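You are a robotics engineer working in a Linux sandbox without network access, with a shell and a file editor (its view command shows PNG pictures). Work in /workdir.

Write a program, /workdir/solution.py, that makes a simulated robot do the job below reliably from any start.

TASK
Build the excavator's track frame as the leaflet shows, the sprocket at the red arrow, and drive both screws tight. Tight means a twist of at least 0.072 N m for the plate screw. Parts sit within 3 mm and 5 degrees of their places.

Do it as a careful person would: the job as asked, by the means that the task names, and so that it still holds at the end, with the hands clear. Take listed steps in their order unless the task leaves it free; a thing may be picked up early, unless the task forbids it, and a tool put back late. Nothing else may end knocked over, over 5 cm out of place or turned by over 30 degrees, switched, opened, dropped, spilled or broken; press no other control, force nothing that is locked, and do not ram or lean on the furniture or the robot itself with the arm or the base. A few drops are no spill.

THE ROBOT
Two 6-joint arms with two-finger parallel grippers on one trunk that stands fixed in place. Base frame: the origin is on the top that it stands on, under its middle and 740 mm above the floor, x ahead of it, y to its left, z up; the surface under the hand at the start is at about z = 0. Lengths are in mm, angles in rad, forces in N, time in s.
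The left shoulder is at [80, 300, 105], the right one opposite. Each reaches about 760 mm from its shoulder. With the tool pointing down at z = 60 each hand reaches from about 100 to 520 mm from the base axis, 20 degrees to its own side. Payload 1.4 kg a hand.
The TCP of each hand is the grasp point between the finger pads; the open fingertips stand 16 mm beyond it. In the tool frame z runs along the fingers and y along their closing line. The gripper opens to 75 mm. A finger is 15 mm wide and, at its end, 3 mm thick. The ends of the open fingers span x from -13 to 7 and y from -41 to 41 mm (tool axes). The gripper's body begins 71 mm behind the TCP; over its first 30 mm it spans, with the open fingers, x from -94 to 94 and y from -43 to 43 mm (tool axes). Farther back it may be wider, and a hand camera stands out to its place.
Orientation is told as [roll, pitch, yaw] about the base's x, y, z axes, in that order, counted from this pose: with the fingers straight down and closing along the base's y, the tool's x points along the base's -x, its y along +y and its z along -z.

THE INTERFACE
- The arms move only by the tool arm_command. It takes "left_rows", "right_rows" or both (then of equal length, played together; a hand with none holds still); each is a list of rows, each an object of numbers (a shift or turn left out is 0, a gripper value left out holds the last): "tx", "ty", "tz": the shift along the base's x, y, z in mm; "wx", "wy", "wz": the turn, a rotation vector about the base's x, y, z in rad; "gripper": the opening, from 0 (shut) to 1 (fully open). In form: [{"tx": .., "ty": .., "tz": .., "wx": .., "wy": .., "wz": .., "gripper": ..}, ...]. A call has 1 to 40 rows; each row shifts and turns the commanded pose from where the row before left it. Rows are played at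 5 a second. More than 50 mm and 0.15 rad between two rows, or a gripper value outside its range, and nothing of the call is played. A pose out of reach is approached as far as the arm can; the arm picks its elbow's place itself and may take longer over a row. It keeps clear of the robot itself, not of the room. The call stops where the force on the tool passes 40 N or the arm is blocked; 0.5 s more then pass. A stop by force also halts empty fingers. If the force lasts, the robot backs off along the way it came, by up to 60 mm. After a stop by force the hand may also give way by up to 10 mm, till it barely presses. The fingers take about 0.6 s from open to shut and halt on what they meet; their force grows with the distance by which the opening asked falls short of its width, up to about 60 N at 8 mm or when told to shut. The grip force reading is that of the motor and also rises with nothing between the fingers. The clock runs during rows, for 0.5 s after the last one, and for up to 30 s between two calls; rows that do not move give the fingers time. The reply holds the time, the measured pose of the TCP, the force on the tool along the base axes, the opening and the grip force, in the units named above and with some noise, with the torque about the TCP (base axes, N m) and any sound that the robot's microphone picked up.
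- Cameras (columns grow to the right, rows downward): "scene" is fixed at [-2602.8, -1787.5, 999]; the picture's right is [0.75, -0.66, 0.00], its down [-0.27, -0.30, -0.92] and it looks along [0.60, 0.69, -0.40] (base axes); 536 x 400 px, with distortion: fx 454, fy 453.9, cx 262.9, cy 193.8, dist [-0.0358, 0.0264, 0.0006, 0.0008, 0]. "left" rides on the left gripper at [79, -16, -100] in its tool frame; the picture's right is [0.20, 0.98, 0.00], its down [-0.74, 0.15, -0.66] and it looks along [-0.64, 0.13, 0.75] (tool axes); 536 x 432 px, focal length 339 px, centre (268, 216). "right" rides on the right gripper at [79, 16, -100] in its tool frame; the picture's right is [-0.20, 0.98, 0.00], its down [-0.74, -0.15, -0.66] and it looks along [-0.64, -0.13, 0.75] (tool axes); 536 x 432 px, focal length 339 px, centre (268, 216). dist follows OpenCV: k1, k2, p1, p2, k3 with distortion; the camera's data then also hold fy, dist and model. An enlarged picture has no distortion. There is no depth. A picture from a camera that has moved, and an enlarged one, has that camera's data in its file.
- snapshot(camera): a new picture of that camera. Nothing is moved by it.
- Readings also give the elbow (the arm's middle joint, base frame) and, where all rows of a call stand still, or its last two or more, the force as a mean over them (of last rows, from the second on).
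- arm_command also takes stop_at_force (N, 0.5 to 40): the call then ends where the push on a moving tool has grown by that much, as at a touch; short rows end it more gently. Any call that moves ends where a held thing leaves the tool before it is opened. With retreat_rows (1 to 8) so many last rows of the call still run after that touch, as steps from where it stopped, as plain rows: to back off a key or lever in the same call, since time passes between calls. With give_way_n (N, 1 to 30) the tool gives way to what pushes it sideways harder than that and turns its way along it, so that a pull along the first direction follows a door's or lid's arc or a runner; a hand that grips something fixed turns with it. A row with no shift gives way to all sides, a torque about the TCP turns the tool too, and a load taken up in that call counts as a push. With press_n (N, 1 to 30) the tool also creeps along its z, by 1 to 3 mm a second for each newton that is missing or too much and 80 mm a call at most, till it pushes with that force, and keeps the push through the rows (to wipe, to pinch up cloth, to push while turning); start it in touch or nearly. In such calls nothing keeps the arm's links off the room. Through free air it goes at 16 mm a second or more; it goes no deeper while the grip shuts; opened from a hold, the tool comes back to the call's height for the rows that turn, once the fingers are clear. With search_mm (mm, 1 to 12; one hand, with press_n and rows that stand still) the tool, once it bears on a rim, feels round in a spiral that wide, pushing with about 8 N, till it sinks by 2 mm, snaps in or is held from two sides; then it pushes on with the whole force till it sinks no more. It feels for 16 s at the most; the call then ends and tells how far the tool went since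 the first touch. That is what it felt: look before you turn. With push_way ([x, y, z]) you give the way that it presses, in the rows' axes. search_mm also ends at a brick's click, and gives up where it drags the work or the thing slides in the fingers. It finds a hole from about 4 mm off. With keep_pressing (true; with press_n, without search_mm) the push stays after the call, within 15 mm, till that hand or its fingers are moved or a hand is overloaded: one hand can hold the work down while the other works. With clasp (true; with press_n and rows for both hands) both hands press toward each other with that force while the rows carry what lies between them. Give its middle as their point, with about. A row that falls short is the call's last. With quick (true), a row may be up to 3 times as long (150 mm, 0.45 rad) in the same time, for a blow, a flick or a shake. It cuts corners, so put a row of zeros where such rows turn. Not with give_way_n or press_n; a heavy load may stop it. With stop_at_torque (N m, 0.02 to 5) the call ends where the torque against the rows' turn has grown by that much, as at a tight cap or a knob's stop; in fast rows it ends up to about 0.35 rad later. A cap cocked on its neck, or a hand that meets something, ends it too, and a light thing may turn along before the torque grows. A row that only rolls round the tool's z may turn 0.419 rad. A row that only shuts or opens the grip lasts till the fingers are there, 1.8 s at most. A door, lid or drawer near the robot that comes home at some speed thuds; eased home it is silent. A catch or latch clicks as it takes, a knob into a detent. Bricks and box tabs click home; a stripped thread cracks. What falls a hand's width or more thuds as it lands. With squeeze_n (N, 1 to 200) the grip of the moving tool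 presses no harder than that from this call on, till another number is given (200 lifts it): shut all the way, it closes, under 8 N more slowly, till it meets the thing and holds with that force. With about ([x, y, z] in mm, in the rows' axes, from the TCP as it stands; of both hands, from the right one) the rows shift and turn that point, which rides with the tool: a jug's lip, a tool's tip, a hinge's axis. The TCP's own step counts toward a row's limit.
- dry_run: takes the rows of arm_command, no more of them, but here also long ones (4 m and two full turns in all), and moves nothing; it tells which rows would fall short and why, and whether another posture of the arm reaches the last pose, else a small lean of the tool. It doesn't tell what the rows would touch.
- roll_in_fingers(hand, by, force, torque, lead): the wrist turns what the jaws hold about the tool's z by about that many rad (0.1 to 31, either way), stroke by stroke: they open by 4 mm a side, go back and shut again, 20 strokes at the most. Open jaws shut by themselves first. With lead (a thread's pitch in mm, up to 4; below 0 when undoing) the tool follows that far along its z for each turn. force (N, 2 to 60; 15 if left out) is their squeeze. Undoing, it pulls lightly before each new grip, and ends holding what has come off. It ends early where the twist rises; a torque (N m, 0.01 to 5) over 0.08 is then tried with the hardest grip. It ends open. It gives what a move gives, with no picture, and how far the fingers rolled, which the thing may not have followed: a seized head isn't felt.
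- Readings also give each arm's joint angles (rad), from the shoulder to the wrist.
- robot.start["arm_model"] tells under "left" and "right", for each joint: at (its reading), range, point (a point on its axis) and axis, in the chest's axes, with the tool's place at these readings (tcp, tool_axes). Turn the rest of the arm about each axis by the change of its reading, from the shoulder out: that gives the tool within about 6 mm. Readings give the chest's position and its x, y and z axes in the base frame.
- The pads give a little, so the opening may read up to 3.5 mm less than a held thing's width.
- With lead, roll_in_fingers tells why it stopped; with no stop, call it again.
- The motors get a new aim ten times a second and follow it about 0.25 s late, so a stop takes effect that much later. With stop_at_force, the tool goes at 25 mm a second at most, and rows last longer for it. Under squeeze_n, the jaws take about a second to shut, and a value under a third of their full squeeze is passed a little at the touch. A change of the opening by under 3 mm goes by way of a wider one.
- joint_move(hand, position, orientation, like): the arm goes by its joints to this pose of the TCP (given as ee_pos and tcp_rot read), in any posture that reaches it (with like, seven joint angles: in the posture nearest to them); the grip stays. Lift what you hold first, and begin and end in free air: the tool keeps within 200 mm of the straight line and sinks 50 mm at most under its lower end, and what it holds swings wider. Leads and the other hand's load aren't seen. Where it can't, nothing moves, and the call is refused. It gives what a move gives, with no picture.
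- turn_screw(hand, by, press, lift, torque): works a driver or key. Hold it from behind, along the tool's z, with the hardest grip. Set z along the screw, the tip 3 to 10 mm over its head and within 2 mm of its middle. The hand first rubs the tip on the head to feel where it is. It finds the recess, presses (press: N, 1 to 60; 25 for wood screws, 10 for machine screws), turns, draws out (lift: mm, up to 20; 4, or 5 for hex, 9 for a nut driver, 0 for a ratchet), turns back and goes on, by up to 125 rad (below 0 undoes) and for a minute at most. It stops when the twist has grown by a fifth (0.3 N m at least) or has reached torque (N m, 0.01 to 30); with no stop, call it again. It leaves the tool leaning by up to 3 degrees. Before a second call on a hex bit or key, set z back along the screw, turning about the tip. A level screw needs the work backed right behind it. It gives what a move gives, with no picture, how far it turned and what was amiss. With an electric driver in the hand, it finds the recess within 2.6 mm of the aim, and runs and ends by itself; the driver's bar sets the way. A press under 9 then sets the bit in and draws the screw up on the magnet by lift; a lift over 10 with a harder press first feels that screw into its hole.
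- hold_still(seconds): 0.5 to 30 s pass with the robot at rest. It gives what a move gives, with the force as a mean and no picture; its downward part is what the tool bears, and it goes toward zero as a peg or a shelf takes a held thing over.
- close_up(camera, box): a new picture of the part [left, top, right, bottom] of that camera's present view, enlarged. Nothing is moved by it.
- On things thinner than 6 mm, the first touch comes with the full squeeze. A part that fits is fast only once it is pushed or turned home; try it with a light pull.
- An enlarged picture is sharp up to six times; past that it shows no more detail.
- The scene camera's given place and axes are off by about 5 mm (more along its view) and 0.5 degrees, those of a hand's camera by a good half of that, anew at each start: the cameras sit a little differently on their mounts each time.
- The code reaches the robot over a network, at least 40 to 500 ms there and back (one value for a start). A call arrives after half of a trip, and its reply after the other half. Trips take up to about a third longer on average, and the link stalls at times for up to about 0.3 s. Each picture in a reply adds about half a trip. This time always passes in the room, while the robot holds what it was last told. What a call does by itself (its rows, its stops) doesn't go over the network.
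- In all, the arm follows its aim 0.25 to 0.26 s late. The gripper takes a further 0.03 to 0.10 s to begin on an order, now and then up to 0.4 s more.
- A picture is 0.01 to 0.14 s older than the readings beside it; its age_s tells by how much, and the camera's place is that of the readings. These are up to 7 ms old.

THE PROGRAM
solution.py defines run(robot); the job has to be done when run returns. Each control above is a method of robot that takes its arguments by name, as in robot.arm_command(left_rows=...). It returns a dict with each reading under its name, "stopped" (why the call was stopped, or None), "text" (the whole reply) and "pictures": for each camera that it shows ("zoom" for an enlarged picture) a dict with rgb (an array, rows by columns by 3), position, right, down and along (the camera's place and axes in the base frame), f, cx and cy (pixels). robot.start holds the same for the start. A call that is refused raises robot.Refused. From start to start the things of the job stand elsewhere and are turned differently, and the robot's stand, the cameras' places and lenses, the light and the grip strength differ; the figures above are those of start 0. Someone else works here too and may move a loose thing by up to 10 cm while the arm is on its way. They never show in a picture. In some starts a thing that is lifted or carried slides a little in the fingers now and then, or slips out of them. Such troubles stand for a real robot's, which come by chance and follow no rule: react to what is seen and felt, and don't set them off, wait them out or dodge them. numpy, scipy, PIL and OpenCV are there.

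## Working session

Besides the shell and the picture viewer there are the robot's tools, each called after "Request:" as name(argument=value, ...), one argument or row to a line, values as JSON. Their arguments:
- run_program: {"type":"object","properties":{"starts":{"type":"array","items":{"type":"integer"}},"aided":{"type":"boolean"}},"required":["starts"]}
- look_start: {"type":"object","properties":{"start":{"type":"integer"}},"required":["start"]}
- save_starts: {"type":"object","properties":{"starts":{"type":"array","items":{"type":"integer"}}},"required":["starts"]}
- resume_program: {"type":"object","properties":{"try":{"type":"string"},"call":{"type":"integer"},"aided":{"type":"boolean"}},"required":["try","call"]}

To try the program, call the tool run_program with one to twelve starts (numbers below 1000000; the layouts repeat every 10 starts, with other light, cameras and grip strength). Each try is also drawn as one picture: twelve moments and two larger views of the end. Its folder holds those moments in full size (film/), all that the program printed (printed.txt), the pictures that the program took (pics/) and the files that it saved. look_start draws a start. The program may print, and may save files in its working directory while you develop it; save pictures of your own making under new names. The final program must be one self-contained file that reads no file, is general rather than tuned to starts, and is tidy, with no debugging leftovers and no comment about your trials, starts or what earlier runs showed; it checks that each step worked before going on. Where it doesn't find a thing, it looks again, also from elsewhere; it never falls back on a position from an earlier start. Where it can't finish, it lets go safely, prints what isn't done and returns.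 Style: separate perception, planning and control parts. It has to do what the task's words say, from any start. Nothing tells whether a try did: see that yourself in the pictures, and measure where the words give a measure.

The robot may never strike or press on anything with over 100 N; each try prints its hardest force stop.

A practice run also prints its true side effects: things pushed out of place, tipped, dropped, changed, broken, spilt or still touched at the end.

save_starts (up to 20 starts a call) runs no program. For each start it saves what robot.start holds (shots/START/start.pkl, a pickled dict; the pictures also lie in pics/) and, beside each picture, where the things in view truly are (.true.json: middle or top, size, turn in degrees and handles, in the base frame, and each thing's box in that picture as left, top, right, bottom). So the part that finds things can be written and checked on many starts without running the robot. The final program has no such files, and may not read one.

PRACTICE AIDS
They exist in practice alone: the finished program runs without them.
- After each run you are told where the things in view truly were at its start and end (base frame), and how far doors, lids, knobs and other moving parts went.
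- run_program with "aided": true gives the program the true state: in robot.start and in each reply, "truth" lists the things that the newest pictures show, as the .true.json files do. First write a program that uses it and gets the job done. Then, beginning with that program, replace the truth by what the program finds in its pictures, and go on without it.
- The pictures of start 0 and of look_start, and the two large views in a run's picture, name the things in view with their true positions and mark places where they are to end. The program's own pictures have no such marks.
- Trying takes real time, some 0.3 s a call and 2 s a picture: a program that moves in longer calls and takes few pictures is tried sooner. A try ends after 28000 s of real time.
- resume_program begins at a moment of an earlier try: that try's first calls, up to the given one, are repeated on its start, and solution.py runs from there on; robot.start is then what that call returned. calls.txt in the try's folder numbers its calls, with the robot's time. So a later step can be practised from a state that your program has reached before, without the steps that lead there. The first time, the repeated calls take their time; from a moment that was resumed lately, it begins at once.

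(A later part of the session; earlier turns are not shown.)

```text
truly, at the start (base frame, mm): track frame middle [287.0, -234.0, 18.0], turned -104.0 degrees; idler wheel middle [140.0, -491.0, 10.0], turned -134.0 degrees; track roller middle [316.0, -463.0, 12.0], turned 94.0 degrees; carrier roller middle [374.0, -203.0, 12.0], turned 67.0 degrees; side plate middle [427.0, -185.0, 16.0], turned -90.0 degrees; plate screw middle [482.0, -304.0, 8.0], turned 100.0 degrees; plate screw middle [502.0, -330.0, 8.0], turned -45.0 degrees; screw block middle [430.0, -395.0, 10.0], turned -90.0 degrees; plate rest middle [427.0, -185.0, 7.0], turned -90.0 degrees; track frame leaflet middle [668.0, -263.0, 133.0], turned -92.0 degrees; electric cross screwdriver middle [498.0, -555.0, 159.0], turned -112.0 degrees; electric cross screwdriver shaft middle [498.0, -555.0, 55.0], turned to -0.0 degrees (shut 0.0, open 360.0); box of track bolts middle [700.0, 283.0, 29.0], turned -89.0 degrees; tool block middle [483.0, -595.0, 35.0], turned -112.0 degrees; cross screwdriver middle [467.0, -633.0, 101.0], turned -112.0 degrees; box of shims middle [708.0, 147.0, 25.0], turned -88.0 degrees
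truly, at the end (base frame, mm): track frame middle [286.0, -235.0, 18.0], turned -105.0 degrees; idler wheel middle [254.0, -353.0, 18.0], turned -156.0 degrees; carrier roller middle [324.0, -172.0, 17.0], turned 55.0 degrees; side plate middle [286.0, -234.0, 31.0], turned -105.0 degrees; plate screw middle [304.0, -208.0, 29.0], turned 146.0 degrees; electric cross screwdriver middle [498.0, -555.0, 159.0], turned -112.0 degrees; way bar (green end pushed in: it drives in; red: o middle [493.0, -554.0, 108.0], slid to 5.0 (shut -5.0, open 5.0); cross screwdriver middle [467.0, -633.0, 101.0], turned -112.0 degrees; screw block middle [430.0, -395.0, 10.0], turned -90.0 degrees; electric cross screwdriver shaft middle [498.0, -555.0, 55.0], turned to -0.0 degrees (shut 0.0, open 360.0); tool block middle [483.0, -595.0, 35.0], turned -112.0 degrees
truly, parts that move: electric cross screwdriver shaft turns from 0 (shut) to 360 (open) degrees: -0 at the start, -0 to -0 on the way, -0 at the end; way bar (green end pushed in: it drives in; red: o slides from -5 (shut) to 5 (open) mm: 5 at the start, 5 to 5 on the way, 5 at the end
.5 share 0.93 n 136
    fit_on_pin plate screw off [ 0.   0.2 -0.8] lean 1.4 share 0.77 n 66
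  ! right 1431.7 stopped in row 22 (right hand): the torque grew by the amount asked; the commanded pose is now the measured one ['stopped in row 22 (right hand): the torque grew by the amount asked; the commanded pose is now the measured one']
    twirl stop True twist -0.09 opening 7.4
[224][225]    fit_lying side plate [ 285.3 -234.2   29.9] lean 0.3 yaw -104.4 share 0.90 n 130
    fit_on_pin plate screw off [ 0.   0.2 -0.9] lean 1.4 share 0.80 n 69
  ! right 1447.2 stopped in row 11 (right hand): the torque grew by the amount asked; the commanded pose is now the measured one ['stopped in row 11 (right hand): the torque grew by the amount asked; the commanded pose is now the measured one']
    twirl stop True twist -0.06 opening 7.4
[226][227]    fit_lying side plate [ 285.6 -234.9   29.9] lean 0.3 yaw -104.8 share 0.91 n 134
    fit_on_pin plate screw off [-0.   0.2 -0.9] lean 1.4 share 0.84 n 72
== 16 trying screw 1 once more call 1320 sim 1453.9 real 2780
    plan_stroke 3.30
[228]    fit_lying side plate [ 285.2 -234.3   29.3] lean 0.3 yaw -104.5 share 0.93 n 150
[229][230]    fit_lying side plate [ 285.6 -235.5   29.7] lean 0.3 yaw -104.9 share 0.90 n 155
    fit_on_pin plate screw off [-0.1  0.2 -0.9] lean 1.4 share 0.84 n 72
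    twirl stop False twist 0.03 opening 8.2
[231][232]    fit_lying side plate [ 285.5 -234.6   29.7] lean 0.2 yaw -104.7 share 0.89 n 153
    fit_on_pin plate screw off [-0.   0.2 -0.7] lean 1.5 share 0.81 n 70
  ! right 1493.4 stopped in row 2 (right hand): the torque grew by the amount asked; the commanded pose is now the measured one ['stopped in row 2 (right hand): the torque grew by the amount asked; the commanded pose is now the measured one']
    twirl stop True twist -0.06 opening 7.4
[233][234]    fit_lying side plate [ 285.6 -235.    29.7] lean 0.3 yaw -104.8 share 0.90 n 155
    fit_on_pin plate screw off [-0.1  0.2 -0.9] lean 1.2 share 0.84 n 72
  ! right 1501.3 stopped in row 3 (right hand): the torque grew by the amount asked; the commanded pose is now the measured one ['stopped in row 3 (right hand): the torque grew by the amount asked; the commanded pose is now the measured one']
    twirl stop True twist -0.1 opening 7.7
[235][236]    fit_lying side plate [ 285.4 -234.6   30. ] lean 0.2 yaw -104.7 share 0.90 n 154
    fit_on_pin plate screw off [-0.1  0.2 -0.9] lean 1.3 share 0.80 n 69
UNDONE [] sim 1515.6 real 2894

start 28: the program ran to its end; ended at 1776 s after 1442 calls; force stops 0; side effects: none; picture: runs/046_start28/film.png
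truly, at the start (base frame, mm): track frame middle [327.0, -184.0, 18.0], turned 134.0 degrees; idler wheel middle [224.0, -236.0, 10.0], turned -29.0 degrees; track roller middle [577.0, -385.0, 12.0], turned -164.0 degrees; track roller middle [522.0, -367.0, 12.0], turned 62.0 degrees; side plate middle [338.0, -10.0, 16.0], turned -45.0 degrees; plate screw middle [395.0, -164.0, 8.0], turned 152.0 degrees; plate screw middle [472.0, -248.0, 8.0], turned 40.0 degrees; box of shims middle [326.0, 393.0, 25.0], turned -43.0 degrees; screw block middle [513.0, -187.0, 10.0], turned -45.0 degrees; box of track bolts middle [225.0, 483.0, 29.0], turned -44.0 degrees; way bar (green end pushed in: it drives in; red: o middle [649.0, -253.0, 108.0], slid to 5.0 (shut -5.0, open 5.0); electric cross screwdriver middle [652.0, -250.0, 159.0], turned -46.0 degrees; electric cross screwdriver shaft middle [653.0, -249.0, 55.0], turned to -0.0 degrees (shut 0.0, open 360.0); tool block middle [682.0, -279.0, 35.0], turned -46.0 degrees; cross screwdriver middle [711.0, -309.0, 101.0], turned -46.0 degrees; track frame leaflet middle [510.0, 48.0, 133.0], turned -51.0 degrees
truly, at the end (base frame, mm): track frame middle [327.0, -183.0, 18.0], turned 133.0 degrees; track roller middle [358.0, -186.0, 17.0], turned -134.0 degrees; side plate middle [327.0, -184.0, 31.0], turned 133.0 degrees; plate screw middle [340.0, -212.0, 29.0], turned 113.0 degrees; box of track bolts middle [225.0, 483.0, 29.0], turned -44.0 degrees; box of shims middle [326.0, 393.0, 25.0], turned -43.0 degrees
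truly, parts that move: way bar (green end pushed in: it drives in; red: o slides from -5 (shut) to 5 (open) mm: 5 at the start, 5 to 5 on the way, 5 at the end; electric cross screwdriver shaft turns from 0 (shut) to 360 (open) degrees: -0 at the start, -0 to -0 on the way, -0 at the end
.5 yaw 132.4 share 0.83 n 119
    fit_on_pin plate screw off [-0.4  0.1 -0.5] lean 1.6 share 0.74 n 64
    twirl stop False twist 0.11 opening 8.2
[220][221]    fit_lying side plate [ 327.6 -184.4   30. ] lean 0.6 yaw 132.6 share 0.81 n 116
    fit_on_pin plate screw off [-0.3  0.2 -0.9] lean 1.8 share 0.69 n 59
  ! right 1718.0 stopped in row 5 (right hand): the torque grew by the amount asked; the commanded pose is now the measured one ['stopped in row 5 (right hand): the torque grew by the amount asked; the commanded pose is now the measured one']
    twirl stop True twist -0.06 opening 7.4
[222][223]    fit_lying side plate [ 327.9 -185.5   29.8] lean 0.7 yaw 132.1 share 0.86 n 123
    fit_on_pin plate screw off [-0.3  0.1 -0.7] lean 1.5 share 0.73 n 63
  ! right 1731.2 stopped in row 3 (right hand): the torque grew by the amount asked; the commanded pose is now the measured one ['stopped in row 3 (right hand): the torque grew by the amount asked; the commanded pose is now the measured one']
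    twirl stop True twist -0.11 opening 7.4
[224][225]    fit_lying side plate [ 327.5 -185.1   29.5] lean 0.8 yaw 132.1 share 0.83 n 118
    fit_on_pin plate screw off [-0.3  0.1 -0.5] lean 1.7 share 0.76 n 65
== 16 trying screw 1 once more call 1409 sim 1737.7 real 3312
    plan_stroke 3.30
[226]    fit_lying side plate [ 327.9 -186.    29.4] lean 0.6 yaw 132.3 share 0.89 n 157
[227][228]    fit_lying side plate [ 328.1 -186.3   29.3] lean 0.6 yaw 132.3 share 0.82 n 162
    fit_on_pin plate screw off [-0.2  0.3 -0.7] lean 2.0 share 0.74 n 64
  ! right 1750.4 stopped in row 4 (right hand): the torque grew by the amount asked; the commanded pose is now the measured one ['stopped in row 4 (right hand): the torque grew by the amount asked; the commanded pose is now the measured one']
    twirl stop True twist -0.07 opening 7.8
[229][230]    fit_lying side plate [ 327.5 -184.8   29.5] lean 0.5 yaw 132.6 share 0.82 n 157
    fit_on_pin plate screw off [-0.2  0.3 -0.7] lean 2.2 share 0.79 n 68
  ! right 1760.2 stopped in row 3 (right hand): the torque grew by the amount asked; the commanded pose is now the measured one ['stopped in row 3 (right hand): the torque grew by the amount asked; the commanded pose is now the measured one']
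    twirl stop True twist -0.07 opening 7.4
[231][232]    fit_lying side plate [ 328.  -185.8   29.5] lean 0.5 yaw 132.4 share 0.84 n 165
    fit_on_pin plate screw off [-0.2  0.3 -0.6] lean 1.9 share 0.78 n 67
UNDONE [] sim 1775.5 real 3369

start 29: the program ran to its end; ended at 3138 s after 2480 calls; force stops 0; side effects: none; picture: runs/046_start29/film.png
truly, at the start (base frame, mm): track frame middle [272.0, -118.0, 18.0], turned 125.0 degrees; idler wheel middle [240.0, -368.0, 10.0], turned 5.0 degrees; track roller middle [381.0, -311.0, 12.0], turned 87.0 degrees; track roller middle [313.0, -408.0, 12.0], turned -117.0 degrees; carrier roller middle [526.0, -351.0, 12.0], turned -80.0 degrees; side plate middle [371.0, 8.0, 16.0], turned -47.0 degrees; plate screw middle [539.0, -103.0, 8.0], turned 75.0 degrees; box of shims middle [326.0, 393.0, 25.0], turned -43.0 degrees; screw block middle [513.0, -187.0, 10.0], turned -45.0 degrees; electric cross screwdriver middle [646.0, -293.0, 159.0], turned -15.0 degrees; box of track bolts middle [225.0, 483.0, 29.0], turned -44.0 degrees; electric cross screwdriver shaft middle [646.0, -293.0, 55.0], turned to -0.0 degrees (shut 0.0, open 360.0); tool block middle [687.0, -303.0, 35.0], turned -15.0 degrees; track frame leaflet middle [524.0, 92.0, 133.0], turned -43.0 degrees; cross screwdriver middle [727.0, -314.0, 101.0], turned -15.0 degrees
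truly, at the end (base frame, mm): track frame middle [283.0, -124.0, 18.0], turned 126.0 degrees; axle bush middle [214.0, -23.0, 17.0], turned -19.0 degrees; idler wheel middle [213.0, -24.0, 18.0], turned 131.0 degrees; track roller middle [260.0, -55.0, 17.0], turned -136.0 degrees; track roller middle [287.0, -93.0, 17.0], turned -149.0 degrees; track roller middle [340.0, -168.0, 17.0], turned -169.0 degrees; track roller middle [314.0, -131.0, 17.0], turned -61.0 degrees; side plate middle [284.0, -124.0, 31.0], turned 126.0 degrees; plate screw middle [293.0, -154.0, 29.0], turned 32.0 degrees; box of track bolts middle [225.0, 483.0, 29.0], turned -44.0 degrees; box of shims middle [326.0, 393.0, 25.0], turned -43.0 degrees
truly, parts that move: electric cross screwdriver shaft turns from 0 (shut) to 360 (open) degrees: -0 at the start, -0 to -0 on the way, -0 at the end; way bar (green end pushed in: it drives in; red: o slides from -5 (shut) to 5 (open) mm: 5 at the start, 5 to 5 on the way, 5 at the end
77 n 123
    fit_on_pin plate screw off [-0.3  0.2  0.1] lean 1.7 share 0.76 n 67
    twirl stop False twist 0.11 opening 7.8
[390][391]    fit_lying side plate [ 283.1 -124.8   29.3] lean 0.4 yaw 125.3 share 0.77 n 122
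    fit_on_pin plate screw off [-0.3  0.2 -0.1] lean 1.8 share 0.78 n 69
    twirl stop False twist 0.09 opening 8.1
[392][393]    fit_lying side plate [ 283.4 -125.    29.2] lean 0.4 yaw 125.2 share 0.79 n 126
    fit_on_pin plate screw off [-0.3  0.2 -0. ] lean 1.8 share 0.79 n 69
    twirl stop False twist 0.09 opening 8.1
[394][395]    fit_lying side plate [ 283.  -124.5   29.1] lean 0.3 yaw 125.3 share 0.80 n 128
    fit_on_pin plate screw off [-0.2  0.2 -0. ] lean 1.7 share 0.78 n 67
    twirl stop False twist 0.09 opening 8.1
[396][397]    fit_lying side plate [ 283.5 -124.7   29.6] lean 0.4 yaw 125.3 share 0.78 n 122
    fit_on_pin plate screw off [-0.2  0.3 -0.1] lean 1.8 share 0.74 n 64
    twirl stop False twist 0.09 opening 8.1
[398][399]    fit_lying side plate [ 283.3 -124.4   29.2] lean 0.4 yaw 125.4 share 0.80 n 126
    fit_on_pin plate screw off [-0.3  0.1  0.1] lean 1.8 share 0.74 n 65
    twirl stop False twist 0.09 opening 8.1
[400][401]    fit_lying side plate [ 283.7 -124.4   29.6] lean 0.2 yaw 125.5 share 0.80 n 125
    fit_on_pin plate screw off [-0.3  0.2 -0.2] lean 1.7 share 0.75 n 62
    twirl stop False twist 0.07 opening 8.1
[402][403]    fit_lying side plate [ 283.6 -124.3   29.2] lean 0.3 yaw 125.6 share 0.78 n 125
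    fit_on_pin plate screw off [-0.2  0.2  0. ] lean 1.7 share 0.77 n 67
  ! right 3108.6 stopped in row 5 (right hand): the torque grew by the amount asked; the commanded pose is now the measured one ['stopped in row 5 (right hand): the torque grew by the amount asked; the commanded pose is now the measured one']
    twirl stop True twist -0.05 opening 7.8
[404][405]    fit_lying side plate [ 284.1 -124.4   29.1] lean 0.3 yaw 125.5 share 0.78 n 123
    fit_on_pin plate screw off [-0.3  0.2 -0.1] lean 1.6 share 0.78 n 67
  ! right 3123.0 stopped in row 11 (right hand): the torque grew by the amount asked; the commanded pose is now the measured one ['stopped in row 11 (right hand): the torque grew by the amount asked; the commanded pose is now the measured one']
    twirl stop True twist -0.09 opening 7.8
[406][407]    fit_lying side plate [ 284.9 -125.3   29.1] lean 0.3 yaw 125.3 share 0.79 n 125
    fit_on_pin plate screw off [-0.2  0.2 -0. ] lean 1.7 share 0.77 n 66
UNDONE [] sim 3138.2 real 7582

start 30: the program ran to its end; ended at 1517 s after 1534 calls; force stops 0; side effects: none; picture: runs/046_start30/film.png
truly, at the start (base frame, mm): track frame middle [248.0, -177.0, 18.0], turned -95.0 degrees; idler wheel middle [312.0, -535.0, 10.0], turned -172.0 degrees; side plate middle [435.0, -186.0, 16.0], turned -93.0 degrees; plate screw middle [510.0, -309.0, 8.0], turned 112.0 degrees; plate screw middle [495.0, -361.0, 8.0], turned 136.0 degrees; screw block middle [430.0, -395.0, 10.0], turned -90.0 degrees; plate rest middle [435.0, -186.0, 7.0], turned -93.0 degrees; track frame leaflet middle [638.0, -263.0, 133.0], turned -92.0 degrees; electric cross screwdriver middle [470.0, -529.0, 159.0], turned -93.0 degrees; electric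 cross screwdriver shaft middle [470.0, -529.0, 55.0], turned to -0.0 degrees (shut 0.0, open 360.0); tool block middle [468.0, -571.0, 35.0], turned -93.0 degrees; box of track bolts middle [700.0, 283.0, 29.0], turned -89.0 degrees; cross screwdriver middle [466.0, -612.0, 101.0], turned -93.0 degrees; box of shims middle [708.0, 147.0, 25.0], turned -88.0 degrees
truly, at the end (base frame, mm): track frame middle [245.0, -179.0, 18.0], turned -96.0 degrees; idler wheel middle [231.0, -300.0, 18.0], turned -38.0 degrees; side plate middle [245.0, -178.0, 31.0], turned -96.0 degrees; plate screw middle [258.0, -150.0, 29.0], turned 49.0 degrees; electric cross screwdriver middle [470.0, -529.0, 159.0], turned -93.0 degrees; way bar (green end pushed in: it drives in; red: o middle [465.0, -529.0, 108.0], slid to 5.0 (shut -5.0, open 5.0); cross screwdriver middle [466.0, -612.0, 101.0], turned -93.0 degrees; electric cross screwdriver shaft middle [470.0, -529.0, 55.0], turned to -0.0 degrees (shut 0.0, open 360.0); screw block middle [430.0, -395.0, 10.0], turned -90.0 degrees; tool block middle [468.0, -571.0, 35.0], turned -93.0 degrees; plate rest middle [433.0, -186.0, 7.0], turned -93.0 degrees
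truly, parts that move: electric cross screwdriver shaft turns from 0 (shut) to 360 (open) degrees: -0 at the start, -0 to -0 on the way, -0 at the end; way bar (green end pushed in: it drives in; red: o slides from -5 (shut) to 5 (open) mm: 5 at the start, 5 to 5 on the way, 5 at the end
.2 yaw -95.6 share 0.88 n 135
    fit_on_pin plate screw off [-0.1  0.2 -0.1] lean 1.2 share 0.80 n 69
    twirl stop False twist 0.04 opening 8.0
[226][227]    fit_lying side plate [ 245.4 -177.9   29.4] lean 0.3 yaw -95.7 share 0.88 n 138
    fit_on_pin plate screw off [-0.1  0.2 -0.7] lean 1.2 share 0.76 n 65
  ! right 1455.8 stopped in row 21 (right hand): the torque grew by the amount asked; the commanded pose is now the measured one ['stopped in row 21 (right hand): the torque grew by the amount asked; the commanded pose is now the measured one']
    twirl stop True twist -0.02 opening 7.7
[228][229]    fit_lying side plate [ 245.3 -177.9   29.5] lean 0.2 yaw -95.8 share 0.90 n 139
    fit_on_pin plate screw off [-0.   0.2 -0.9] lean 1.3 share 0.71 n 61
  ! right 1467.8 stopped in row 3 (right hand): the torque grew by the amount asked; the commanded pose is now the measured one ['stopped in row 3 (right hand): the torque grew by the amount asked; the commanded pose is now the measured one']
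    twirl stop True twist -0.09 opening 7.3
[230][231]    fit_lying side plate [ 244.1 -177.2   29.2] lean 0.3 yaw -95.6 share 0.88 n 137
    fit_on_pin plate screw off [-0.   0.2 -0.8] lean 1.2 share 0.76 n 65
== 16 trying screw 1 once more call 1466 sim 1473.3 real 2897
    plan_stroke 3.30
[232]    fit_lying side plate [ 244.5 -177.1   29.2] lean 0.4 yaw -95.7 share 0.94 n 168
[233][234]    fit_lying side plate [ 245.3 -177.5   28.9] lean 0.3 yaw -95.9 share 0.89 n 175
    fit_on_pin plate screw off [-0.2  0.1 -0.9] lean 1.2 share 0.81 n 70
  ! right 1489.7 stopped in row 3 (right hand): the torque grew by the amount asked; the commanded pose is now the measured one ['stopped in row 3 (right hand): the torque grew by the amount asked; the commanded pose is now the measured one']
    twirl stop True twist -0.1 opening 7.7
[235][236]    fit_lying side plate [ 244.8 -177.6   29.2] lean 0.3 yaw -95.8 share 0.91 n 178
    fit_on_pin plate screw off [-0.2  0.1 -1. ] lean 1.3 share 0.76 n 65
  ! right 1502.5 stopped in row 3 (right hand): the torque grew by the amount asked; the commanded pose is now the measured one ['stopped in row 3 (right hand): the torque grew by the amount asked; the commanded pose is now the measured one']
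    twirl stop True twist -0.1 opening 7.3
[237][238]    fit_lying side plate [ 244.8 -178.1   29. ] lean 0.4 yaw -95.9 share 0.90 n 177
    fit_on_pin plate screw off [-0.1  0.2 -0.8] lean 1.2 share 0.78 n 67
UNDONE [] sim 1516.9 real 2980
```

```bash
cd /workdir; for s in 21 22 23 24 26 27 28 29 30; do echo "--- $s"; grep -h "Setback" runs/046_start$s/printed.txt | sed 's/.*Setback/Setback/' ; done; echo; grep -h "^==" runs/046_start29/printed.txt; sed -n '/^== 12/,$p' runs/046_start23/printed.txt | cut -c1-220 | head -70
```

```text
--- 21
--- 22
--- 23
Setback in fitting part 7 (track roller): the track roller isn't where it was seen
Setback in setting screw 2: the plate screw isn't seen between the fingers
--- 24
Setback in fitting part 3 (drive sprocket): the right arm stopped: stopped in row 22 (right hand): the held thing left the tool; the commanded pose is now the measured one
Setback in fitting part 5 (track roller): the right arm stopped: stopped in row 7 (right hand): the held thing left the tool; the commanded pose is now the measured one
Setback in fitting part 7 (track roller): the right arm stopped: stopped in row 7 (right hand): the held thing left the tool; the commanded pose is now the measured one
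Setback in laying the side plate on: the right arm stopped: stopped in row 11 (right hand): the held thing left the tool; the commanded pose is now the measured one
--- 26
--- 27
--- 28
--- 29
Setback in trying screw 1 once more: the right arm is held back
Setback in trying screw 1 once more: the screw doesn't get tight
--- 30
Setback in fitting part 3 (drive sprocket): the right arm stopped: stopped in row 7 (right hand): the held thing left the tool; the commanded pose is now the measured one

== 0 finding the frame and the parts call 0 sim 0.0 real 0
== 1 fitting part 1 (axle bush) call 146 sim 150.7 real 299
== 2 fitting part 2 (axle bush) call 218 sim 227.7 real 460
== 3 fitting part 3 (drive sprocket) call 285 sim 288.6 real 579
== 4 fitting part 4 (idler wheel) call 350 sim 348.8 real 701
== 5 fitting part 5 (track roller) call 423 sim 418.1 real 832
== 6 fitting part 6 (track roller) call 499 sim 485.2 real 943
== 7 fitting part 7 (track roller) call 566 sim 543.0 real 1019
== 8 fitting part 8 (track roller) call 652 sim 617.0 real 1126
== 9 fitting part 9 (carrier roller) call 865 sim 791.5 real 1388
== 10 fitting part 10 (carrier roller) call 942 sim 861.3 real 1491
== 11 laying the side plate on call 1008 sim 924.5 real 1594
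== 12 setting screw 1 call 1057 sim 980.5 real 1685
== 13 setting screw 2 call 1131 sim 1050.6 real 1805
== 14 driving screw 1 call 1201 sim 1116.6 real 1937
== 15 driving screw 2 call 1393 sim 1435.8 real 2699
== 16 trying screw 1 once more call 1619 sim 1815.4 real 3648
== 12 setting screw 1 call 880 sim 745.2 real 1290
    route DIRECT 14 right [ 511. -209.    7.] lies False pick q [ 0.29  0.74  1.21  1.22  1.6  -1.98] yaw 131 gap 48 merit 18+13 tilt 0.00 put q [0.88 0.02 2.1  1.06 1.59 0.  ] gap 5 at [ 194. -132.   54.]
[149]    fit_lying plate screw [ 510.  -207.5   -2. ] lean 0.2 yaw 0.1 share 0.94 n 124
[150]    fit_lying plate screw [ 510.  -206.3   -1.5] lean 0.1 yaw 0.1 share 0.79 n 106
    lower left -0.8 miss [-0.1  0.1  0.8] F 1.6
    grip opening 7.9
[151]    fit_held plate screw moved [ 0.8 -0.2 -1.6] lean 1.3 share 0.78 n 64
[152]    fit_lying side plate [ 164.3 -120.7   29.1] lean 1.2 yaw 177.6 share 0.93 n 221
[153]    fit_held plate screw moved [ 0.1  0.  -0.1] lean 0.3 share 0.76 n 62
[154]    fit_lying side plate [ 164.8 -121.    28.9] lean 1.4 yaw 177.3 share 0.94 n 215
[155]    fit_held plate screw moved [ 0.1  0.  -0.1] lean 0.1 share 0.69 n 57
[156]    fit_lying side plate [ 165.1 -121.4   29.3] lean 1.5 yaw 177.3 share 0.96 n 186
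    lower left 0.2 miss [-0.3  0.3 -0.2] F 9.3
[157]    fit_held plate screw moved [ 1.8  0.1 -1.3] lean 3.2 share 0.85 n 50
[158][159]    fit_lying side plate [ 165.4 -121.9   29.1] lean 1.7 yaw 177.3 share 0.88 n 162
    fit_on_pin plate screw off [-0.2  0.4  4.5] lean 2.5 share 0.82 n 89
== 13 setting screw 2 call 962 sim 800.8 real 1387
    route DIRECT 13 right [ 482. -325.   20.] lies False pick q [ 0.05  0.72  1.2   1.26  1.6  -1.18] yaw 72 gap 8 merit 15+12 tilt 0.00 put q [ 1.16 -0.11  2.22  1.06  1.59 -0.01] gap 4 at [ 129. -130.   53.]
[160]    fit_lying plate screw [ 482.  -321.9   11. ] lean 0.1 yaw 0.0 share 0.68 n 90
[161]    fit_lying plate screw [ 482.3 -321.2   10.5] lean 0.1 yaw 0.1 share 0.64 n 86
    lower left -0.7 miss [-0.2  0.2  0.7] F 1.5
    grip opening 8.2
[162]    fit_held plate screw moved [ 4.1 -1.1  0.4] lean 9.1 share 0.53 n 47
Setback in setting screw 2: the plate screw isn't seen between the fingers
[163]    find_again [ 164.5 -121.4   29.1] lean 2.1 yaw 177.5
[164]    fit_held plate screw moved [2.4 0.2 1.2] lean 9.8 share 0.59 n 48
[165]    fit_lying side plate [ 164.6 -121.3   29.2] lean 1.7 yaw 177.7 share 0.86 n 223
[166]    fit_held plate screw moved [ 2.8 -1.  -0.5] lean 15.7 share 0.63 n 53
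[167]    fit_lying side plate [ 164.7 -121.5   28.9] lean 1.4 yaw 177.6 share 0.93 n 212
[168]    fit_held plate screw moved [3.7 0.8 0.6] lean 10.8 share 0.57 n 51
[169]    fit_lying side plate [ 165.2 -121.7   29.3] lean 1.5 yaw 177.5 share 0.91 n 225
Traceback (most recent call last):
  File "solution.py", line 4, in run
    develop(robot)
    ~~~~~~~^^^^^^^
  File "/workdir/dev/dv.py", line 144, in develop
    try: undone=J.build()
                ~~~~~~~^^
  File "/workdir/dev/built.py", line 2166, in build
    while steps and self.persist(*steps[0]):
                    ~~~~~~~~~~~~^^^^^^^^^^^
  File "/workdir/dev/dv.py", line 135, in p
    try: return persist(self,name,f)
                ~~~~~~~^^^^^^^^^^^^^
  File "/workdir/dev/built.py", line 2177, in persist
    step()
    ~~~~^^
  File "/workdir/dev/built.py", line 2391, in set_screw
    self.insert_screw(*self.fetch(SCREW, point), post)
    ~~~~~~~~~~~~~~~~~^^^^^^^^^^^^^^^^^^^^^^^^^^^^^^^^^
  File "/workdir/dev/built.py", line 2418, in insert_screw
    hand.settle(aim(1.5), 0.5)
    ~~~~~~~~~~~^^^^^^^^^^^^^^^
  File "/workdir/dev/built.py", line 1635, in settle
    self.play([step])
    ~~~~~~~~~^^^^^^^^
  File "/workdir/dev/dv.py", line 30, in play
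    try: return _play(self,steps,opening,**o)
                ~~~~~^^^^^^^^^^^^^^^^^^^^^^^^
  File "/workdir/dev/built.py", line 1550, in play
    reply = self.robot.arm_command(**{self.side + "_rows": rows[first:first + 40]}, **options)
  File "/workdir/dev/dv.py", line 23, in g
    o=f(**kw); s.n+=1
```

```bash
cd /workdir; sed -n '/^== 12/,$p' runs/046_start26/printed.txt | cut -c1-220 | head -50; cat dev/sh.py
```

```text
== 12 setting screw 1 call 1020 sim 904.7 real 1528
    route DIRECT 18 right [ 477. -242.    7.] lies False pick q [0.13 0.78 1.13 1.19 1.54 0.01] yaw 8 gap 36 merit 20+17 tilt 0.00 put q [0.61 0.   2.11 1.   1.54 0.03] gap 7 at [ 242. -173.   53.]
[185]    fit_lying plate screw [ 478.4 -239.5   -1.1] lean 0.1 yaw 0.1 share 0.80 n 106
[186]    fit_lying plate screw [ 478.2 -240.8   -1.2] lean 0.1 yaw 0.1 share 0.75 n 101
    lower left -2.2 miss [1.2 0.3 2.2] F -0.1
    grip opening 7.7
[187]    fit_held plate screw moved [ 0.1  0.  -0.9] lean 1.5 share 0.80 n 53
[188]    fit_lying side plate [ 217.6 -154.    29. ] lean 1.2 yaw 161.8 share 0.94 n 222
[189]    fit_held plate screw moved [ 0.1  0.  -0.2] lean 0.3 share 0.72 n 50
[190]    fit_lying side plate [ 217.2 -154.7   28.2] lean 1.5 yaw 161.8 share 0.95 n 203
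[191]    fit_held plate screw moved [-0.2 -0.1  0.3] lean 0.5 share 0.71 n 49
[192]    fit_lying side plate [ 217.8 -155.5   29.4] lean 0.6 yaw 161.6 share 0.95 n 181
[193]    fit_held plate screw moved [-0.2 -0.1  0.3] lean 0.3 share 0.71 n 47
[194]    fit_lying side plate [ 217.3 -155.1   29.2] lean 1.2 yaw 161.6 share 0.91 n 165
[195]    fit_held plate screw moved [-0.1 -0.   0.2] lean 0.3 share 0.75 n 49
[196]    fit_lying side plate [ 216.9 -154.7   29.2] lean 1.5 yaw 161.8 share 0.94 n 166
[197]    fit_held plate screw moved [-0.2 -0.1  0.3] lean 0.0 share 0.75 n 49
[198]    fit_lying side plate [ 217.3 -154.8   29.2] lean 1.6 yaw 161.7 share 0.97 n 177
    lower left 0.7 miss [-0.4  0.  -1.1] F 8.8
[199]    fit_held plate screw moved [ 1.4  0.1 -1.1] lean 2.5 share 0.80 n 44
[200][201]    fit_lying side plate [ 216.4 -153.8   29.3] lean 1.6 yaw 161.8 share 0.93 n 178
    fit_on_pin plate screw off [ 0.2 -0.   4.3] lean 2.8 share 0.78 n 83
== 13 setting screw 2 call 1116 sim 976.0 real 1707
    route DIRECT 17 right [ 430. -269.   19.] lies False pick q [0.07 0.56 1.45 1.09 1.54 0.01] yaw 5 gap 8 merit 18+17 tilt 0.00 put q [ 0.91 -0.12  2.22  1.01  1.53  0.04] gap 6 at [ 179. -152.   53.]
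[202]    fit_lying plate screw [ 431.2 -269.4   11.2] lean 0.1 yaw -0.0 share 0.72 n 95
[203]    fit_lying plate screw [ 431.6 -269.    10.1] lean 0.1 yaw 0.0 share 0.63 n 85
    lower left -0.4 miss [ 0.9 -0.3  0.4] F 2.1
    grip opening 8.2
[204]    fit_held plate screw moved [-2.4  0.3 -3. ] lean 18.4 share 0.65 n 43
[205]    fit_lying side plate [ 216.8 -154.    29.5] lean 1.7 yaw 161.9 share 0.90 n 297
[206]    fit_held plate screw moved [ 1.1 -0.8  0. ] lean 7.6 share 0.62 n 43
[207]    fit_lying side plate [ 217.4 -154.5   28.9] lean 1.0 yaw 161.7 share 0.90 n 256
[208]    fit_held plate screw moved [ 2.9 -0.   0.4] lean 12.4 share 0.62 n 47
[209]    fit_lying side plate [ 217.1 -154.3   29.1] lean 1.3 yaw 161.6 share 0.87 n 233
[210]    fit_held plate screw moved [ 4.1  0.2 -1.6] lean 16.2 share 0.62 n 51
[211]    fit_lying side plate [ 216.5 -154.2   29.5] lean 1.6 yaw 161.9 share 0.92 n 261
Traceback (most recent call last):
  File "solution.py", line 4, in run
    develop(robot)
    ~~~~~~~^^^^^^^
  File "/workdir/dev/dv.py", line 144, in develop
    try: undone=J.build()
                ~~~~~~~^^
  File "/workdir/dev/built.py", line 2166, in build
    while steps and self.persist(*steps[0]):
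                    ~~~~~~~~~~~~^^^^^^^^^^^
import sys
from dv import *; from mont import mont
d=loadrun(sys.argv[1]); a=sys.argv[2] if len(sys.argv)>2 else ':'
n=len(d['pics']); ks=[]
for part in a.split(','):
    if ':' in part: ks+=list(range(n))[slice(*[int(x) if x else None for x in part.split(':')])]
    elif part.lstrip('-').isdigit(): ks.append(int(part)%n)
    else: ks+=[k for k in range(n) if d['pics'][k]['tag'].startswith(part)]
cols=int(sys.argv[3]) if len(sys.argv)>3 else 4; sc=float(sys.argv[4]) if len(sys.argv)>4 else 0.7
mont([cv2.resize(rgb_of(d['pics'][k]),(536,432),interpolation=cv2.INTER_AREA) for k in ks],'/tmp/a.png',cols,sc,[f"{k} {d['pics'][k]['tag']}" for k in ks])
```

```bash
cd /workdir/dev; python sh.py 046_start23 151,160,161,162,164,166 3 0.9; cp /tmp/a.png /tmp/b.png; python sh.py 046_start26 187,202,203,204,206,210 3 0.9
```

```text
(no output)
```

View /tmp/b.png

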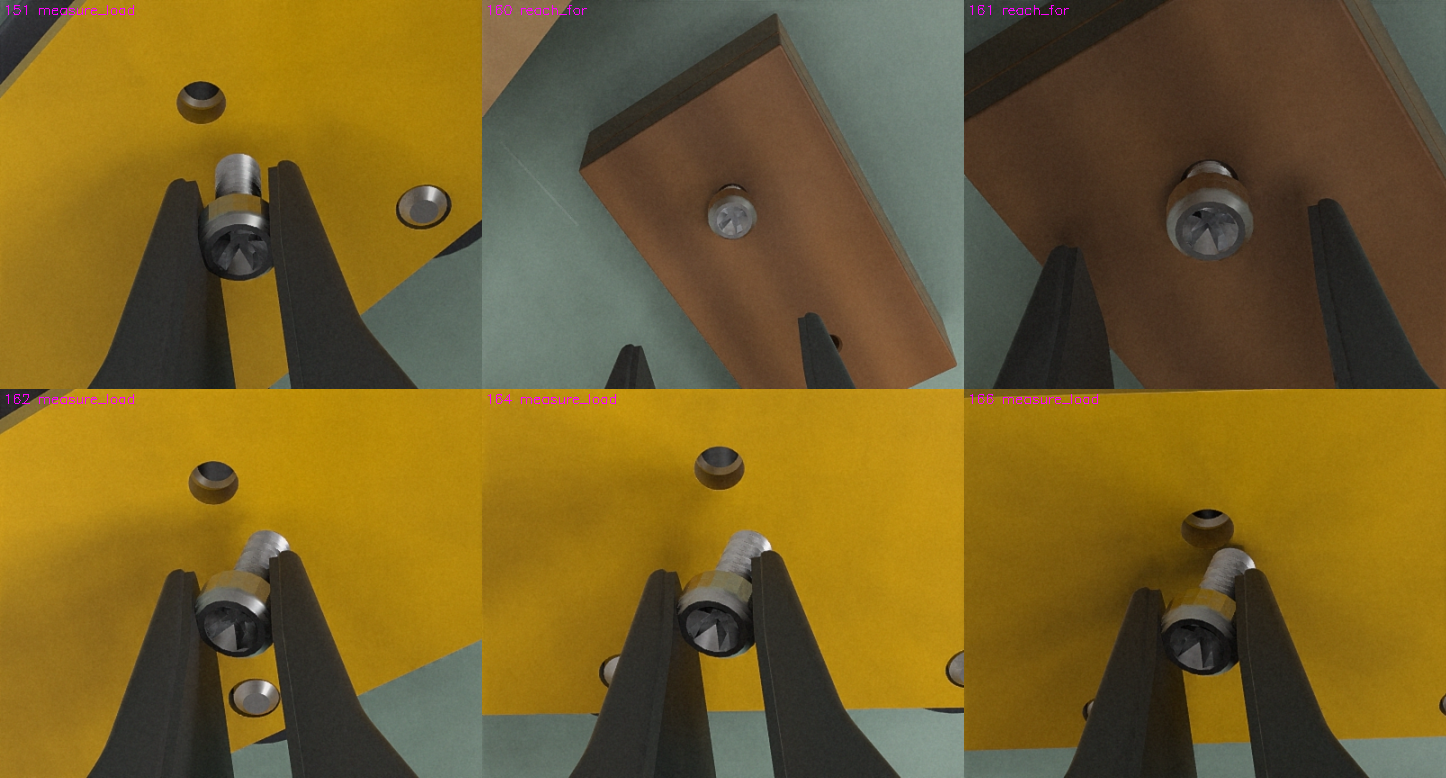

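View /tmp/a.png

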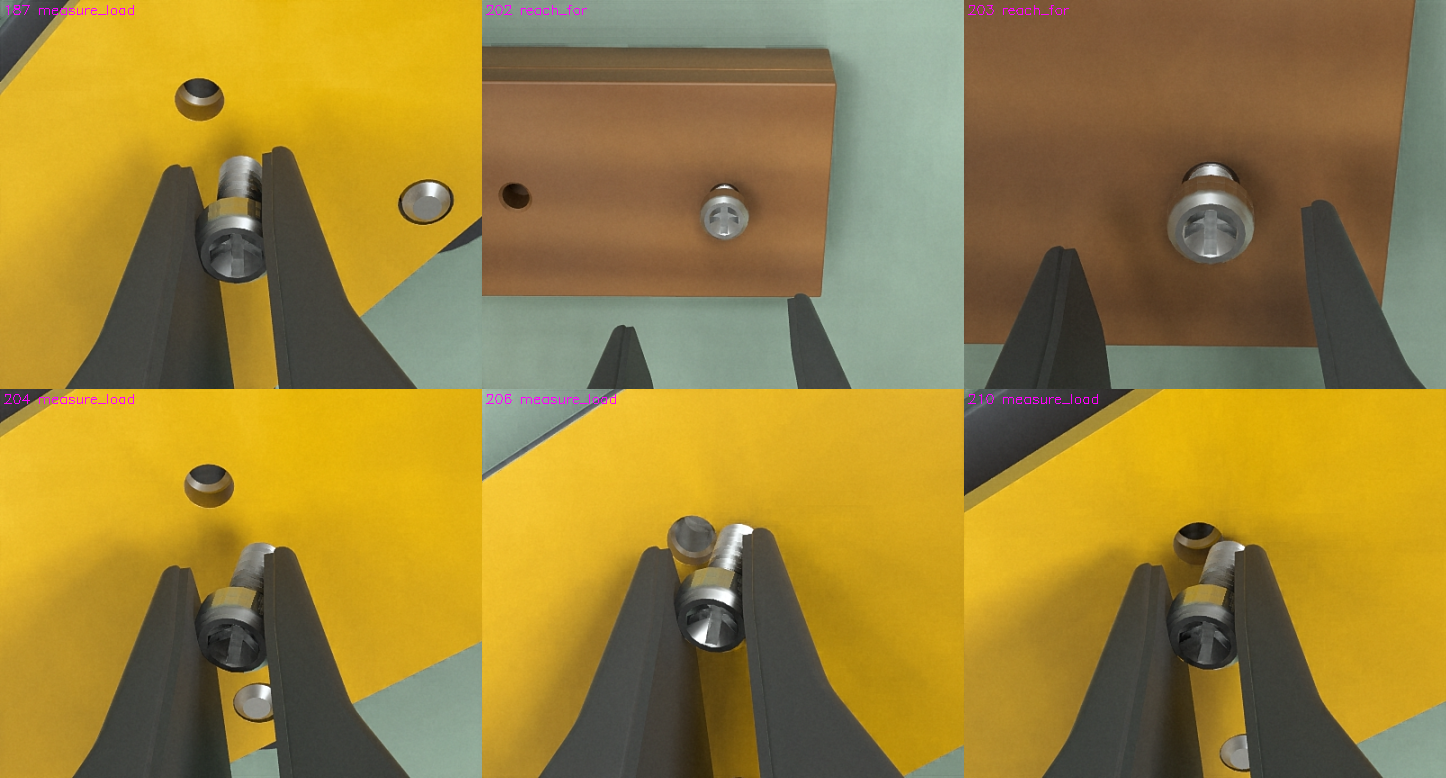

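```bash
cd /workdir/dev; cat t_tr.py; python t_tr.py 046_start23 161 163 | head -40; python t_tr.py 046_start26 203 205 | head -40
```

```text
from dv import *
d=loadrun(sys.argv[1]); a,b=int(sys.argv[2]),int(sys.argv[3])
for t in d['trace']:
    if a<=t['pic']<=b: print(t['pic'],t['by'][:6].ljust(6),'cmd',t['cmd'][:3].round(1),(np.degrees(t['cmd'][3:])).round(1),'did',t['did'][:3].round(1),'pt',t['pt'].round(1),'F',t['F'])
161 line   cmd [ -0.6   1.9 -40.3] [ 0.1 -0.1 -0.1] did [ -1.3   0.9 -40.7] pt [ 481.3 -322.8   32.3] F [ 1.8 -0.1  1. ]
161 settle cmd [0.4 0.6 0.2] [ 0.  -0.1 -0.1] did [0.4 0.3 0.2] pt [ 481.7 -322.5   32.5] F [-9.   0.1 -2.5]
161 settle cmd [0.1 0.4 0.1] [ 0.  -0.1 -0.2] did [0.5 0.3 0.1] pt [ 482.2 -322.2   32.6] F [-5.9 -0.8 -1.7]
162 lower  cmd [-0.5  0.4 -3. ] [ 0.1 -0.1  0. ] did [-1.1  0.3 -2. ] pt [ 481.9 -321.5   30.8] F [ 0.2 -0.5  1.5]
162 lower  cmd [ 0.3  0.2 -3. ] [ 0. -0. -0.] did [-0.2  0.4 -5.1] pt [ 481.7 -321.    25.7] F [-5.4 -0.9 -1.6]
162 lower  cmd [ 0.4 -0.1 -3. ] [ 0.   0.1 -0. ] did [ 0.6 -0.  -0.4] pt [ 482.4 -321.    25.3] F [ 2.5 -0.1  1.3]
162 lower  cmd [-0.  -0.1 -3. ] [-0.1  0.2 -0.1] did [ 0.   0.3 -3.2] pt [ 482.4 -320.7   22.1] F [-0.2 -0.2  1.8]
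162 lower  cmd [-0.  -0.3 -1.7] [-0.   0.3 -0.1] did [ 0.2 -0.6 -2.8] pt [ 482.5 -321.4   19.3] F [ 1.6 -0.4  1.5]
162 grip   cmd [0. 0. 0.] [0. 0. 0.] did [ 0.1 -1.1  0.2] pt [ 482.5 -322.5   19.4] F [-5.9  0.3 -0.3]
162 line   cmd [-0.1 -0.1 55.5] [ 0.  0. -0.] did [-0.4  0.4 53.4] pt [ 482. -322.   64.] F [-0.5  0.4 -2.5]
162 swing  cmd [-346.7  186.6    3.6] [-0.3 -2.5 -3.4] did [-350.9  191.7    3.1] pt [ 131.4 -130.3   67.2] F [1.8 3.3 1.8]
162 line   cmd [ -2.2   6.6 -26.1] [ 0.1  0.2 -0.3] did [ -3.3   6.5 -24.1] pt [ 128.1 -123.7   43.1] F [ 1.2 -0.4  1.9]
162 settle cmd [ 0.9 -0.2 -1.6] [-0.1  0.2  0.1] did [ 0.6 -0.1 -2.5] pt [ 128.7 -123.8   40.6] F [-0.6 -0.7  1.4]
163 line   cmd [ 0.3 -0.2 25.7] [-0.  0. -0.] did [-0.6  0.3 24. ] pt [ 128.2 -123.6   64.6] F [ 1.   0.4 -0.8]
163 swing  cmd [ 23.  -13.5  63.5] [-0.1  0.1 -8.4] did [ 23.5 -12.9  64.7] pt [ 151.5 -136.4  129.4] F [ 0.2 -0.7 -1.6]
203 line   cmd [  3.4  -0.  -37.9] [-0.  -0.6  0.3] did [  4.1  -0.2 -35.1] pt [ 432.2 -269.6   35.8] F [-0.8  0.1  3.3]
203 settle cmd [-0.7  0.2 -2.3] [-0.1  0.4  0. ] did [-1.  -0.3 -3.8] pt [ 431.  -269.9   32. ] F [-7.2  1.  -1.7]
203 settle cmd [0.1 0.3 0.6] [-0.  -0.  -0.2] did [ 0.2 -0.   0.2] pt [ 431.2 -269.9   32.1] F [-0.8  0.8  0.8]
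203 settle cmd [0.  0.3 0.5] [-0.  -0.  -0.1] did [0. 0. 0.] pt [ 431.2 -269.9   32.2] F [-1.9 -0.5  0.1]
203 settle cmd [0.  0.3 0.5] [-0.  -0.  -0.1] did [-0.   0.1  0.7] pt [ 431.2 -269.8   32.8] F [-3.3 -0.7 -0.4]
204 lower  cmd [ 0.4  0.7 -3. ] [-0.  -0.1 -0.2] did [-0.   1.2 -1.7] pt [ 431.  -268.8   31.2] F [ 1.  -0.8  1.5]
204 lower  cmd [ 0.5 -0.1 -3. ] [-0.  0.  0.] did [ 0.3 -0.5 -2. ] pt [ 431.3 -269.2   29.2] F [-0.4  0.3  1.6]
204 lower  cmd [ 0.2  0.2 -3. ] [-0.  -0.   0.1] did [-0.1  0.5 -3.7] pt [ 431.2 -268.8   25.5] F [ 2.6 -0.1  1.3]
204 lower  cmd [ 0.3 -0.1 -3. ] [-0.  -0.   0.1] did [ 1.  -0.2 -3. ] pt [ 432.2 -268.9   22.4] F [-0.7 -0.1  1.2]
204 lower  cmd [-0.4 -0.  -2.3] [0.  0.  0.1] did [-1.4  0.3 -3.2] pt [ 430.8 -268.7   19.2] F [5.5 0.9 2.1]
204 grip   cmd [0. 0. 0.] [0. 0. 0.] did [ 0.5 -0.  -0.1] pt [ 431.3 -268.8   19.1] F [-1.1  0.6 -0.1]
204 line   cmd [-0.1 -0.1 56. ] [-0. -0. -0.] did [ 0.8  0.1 53.3] pt [ 432.9 -268.6   63.3] F [ 5.3  0.1 -0.1]
204 swing  cmd [-259.4  126.     3.4] [ 0.5  0.5 46.3] did [-253.7  117.     4.5] pt [ 178.8 -151.    67.8] F [2.  2.7 1.8]
204 line   cmd [  2.    5.1 -26.4] [ 0.2 -0.2  0.1] did [  2.7   3.5 -25.5] pt [ 181.8 -147.2   42.3] F [-0.2  0.1  2. ]
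204 settle cmd [-0.4  0.9 -0.6] [-0.4  0.2  0.1] did [-0.3  1.1 -1.5] pt [ 181.4 -146.4   40.8] F [-2.2 -4.1 -2.4]
```

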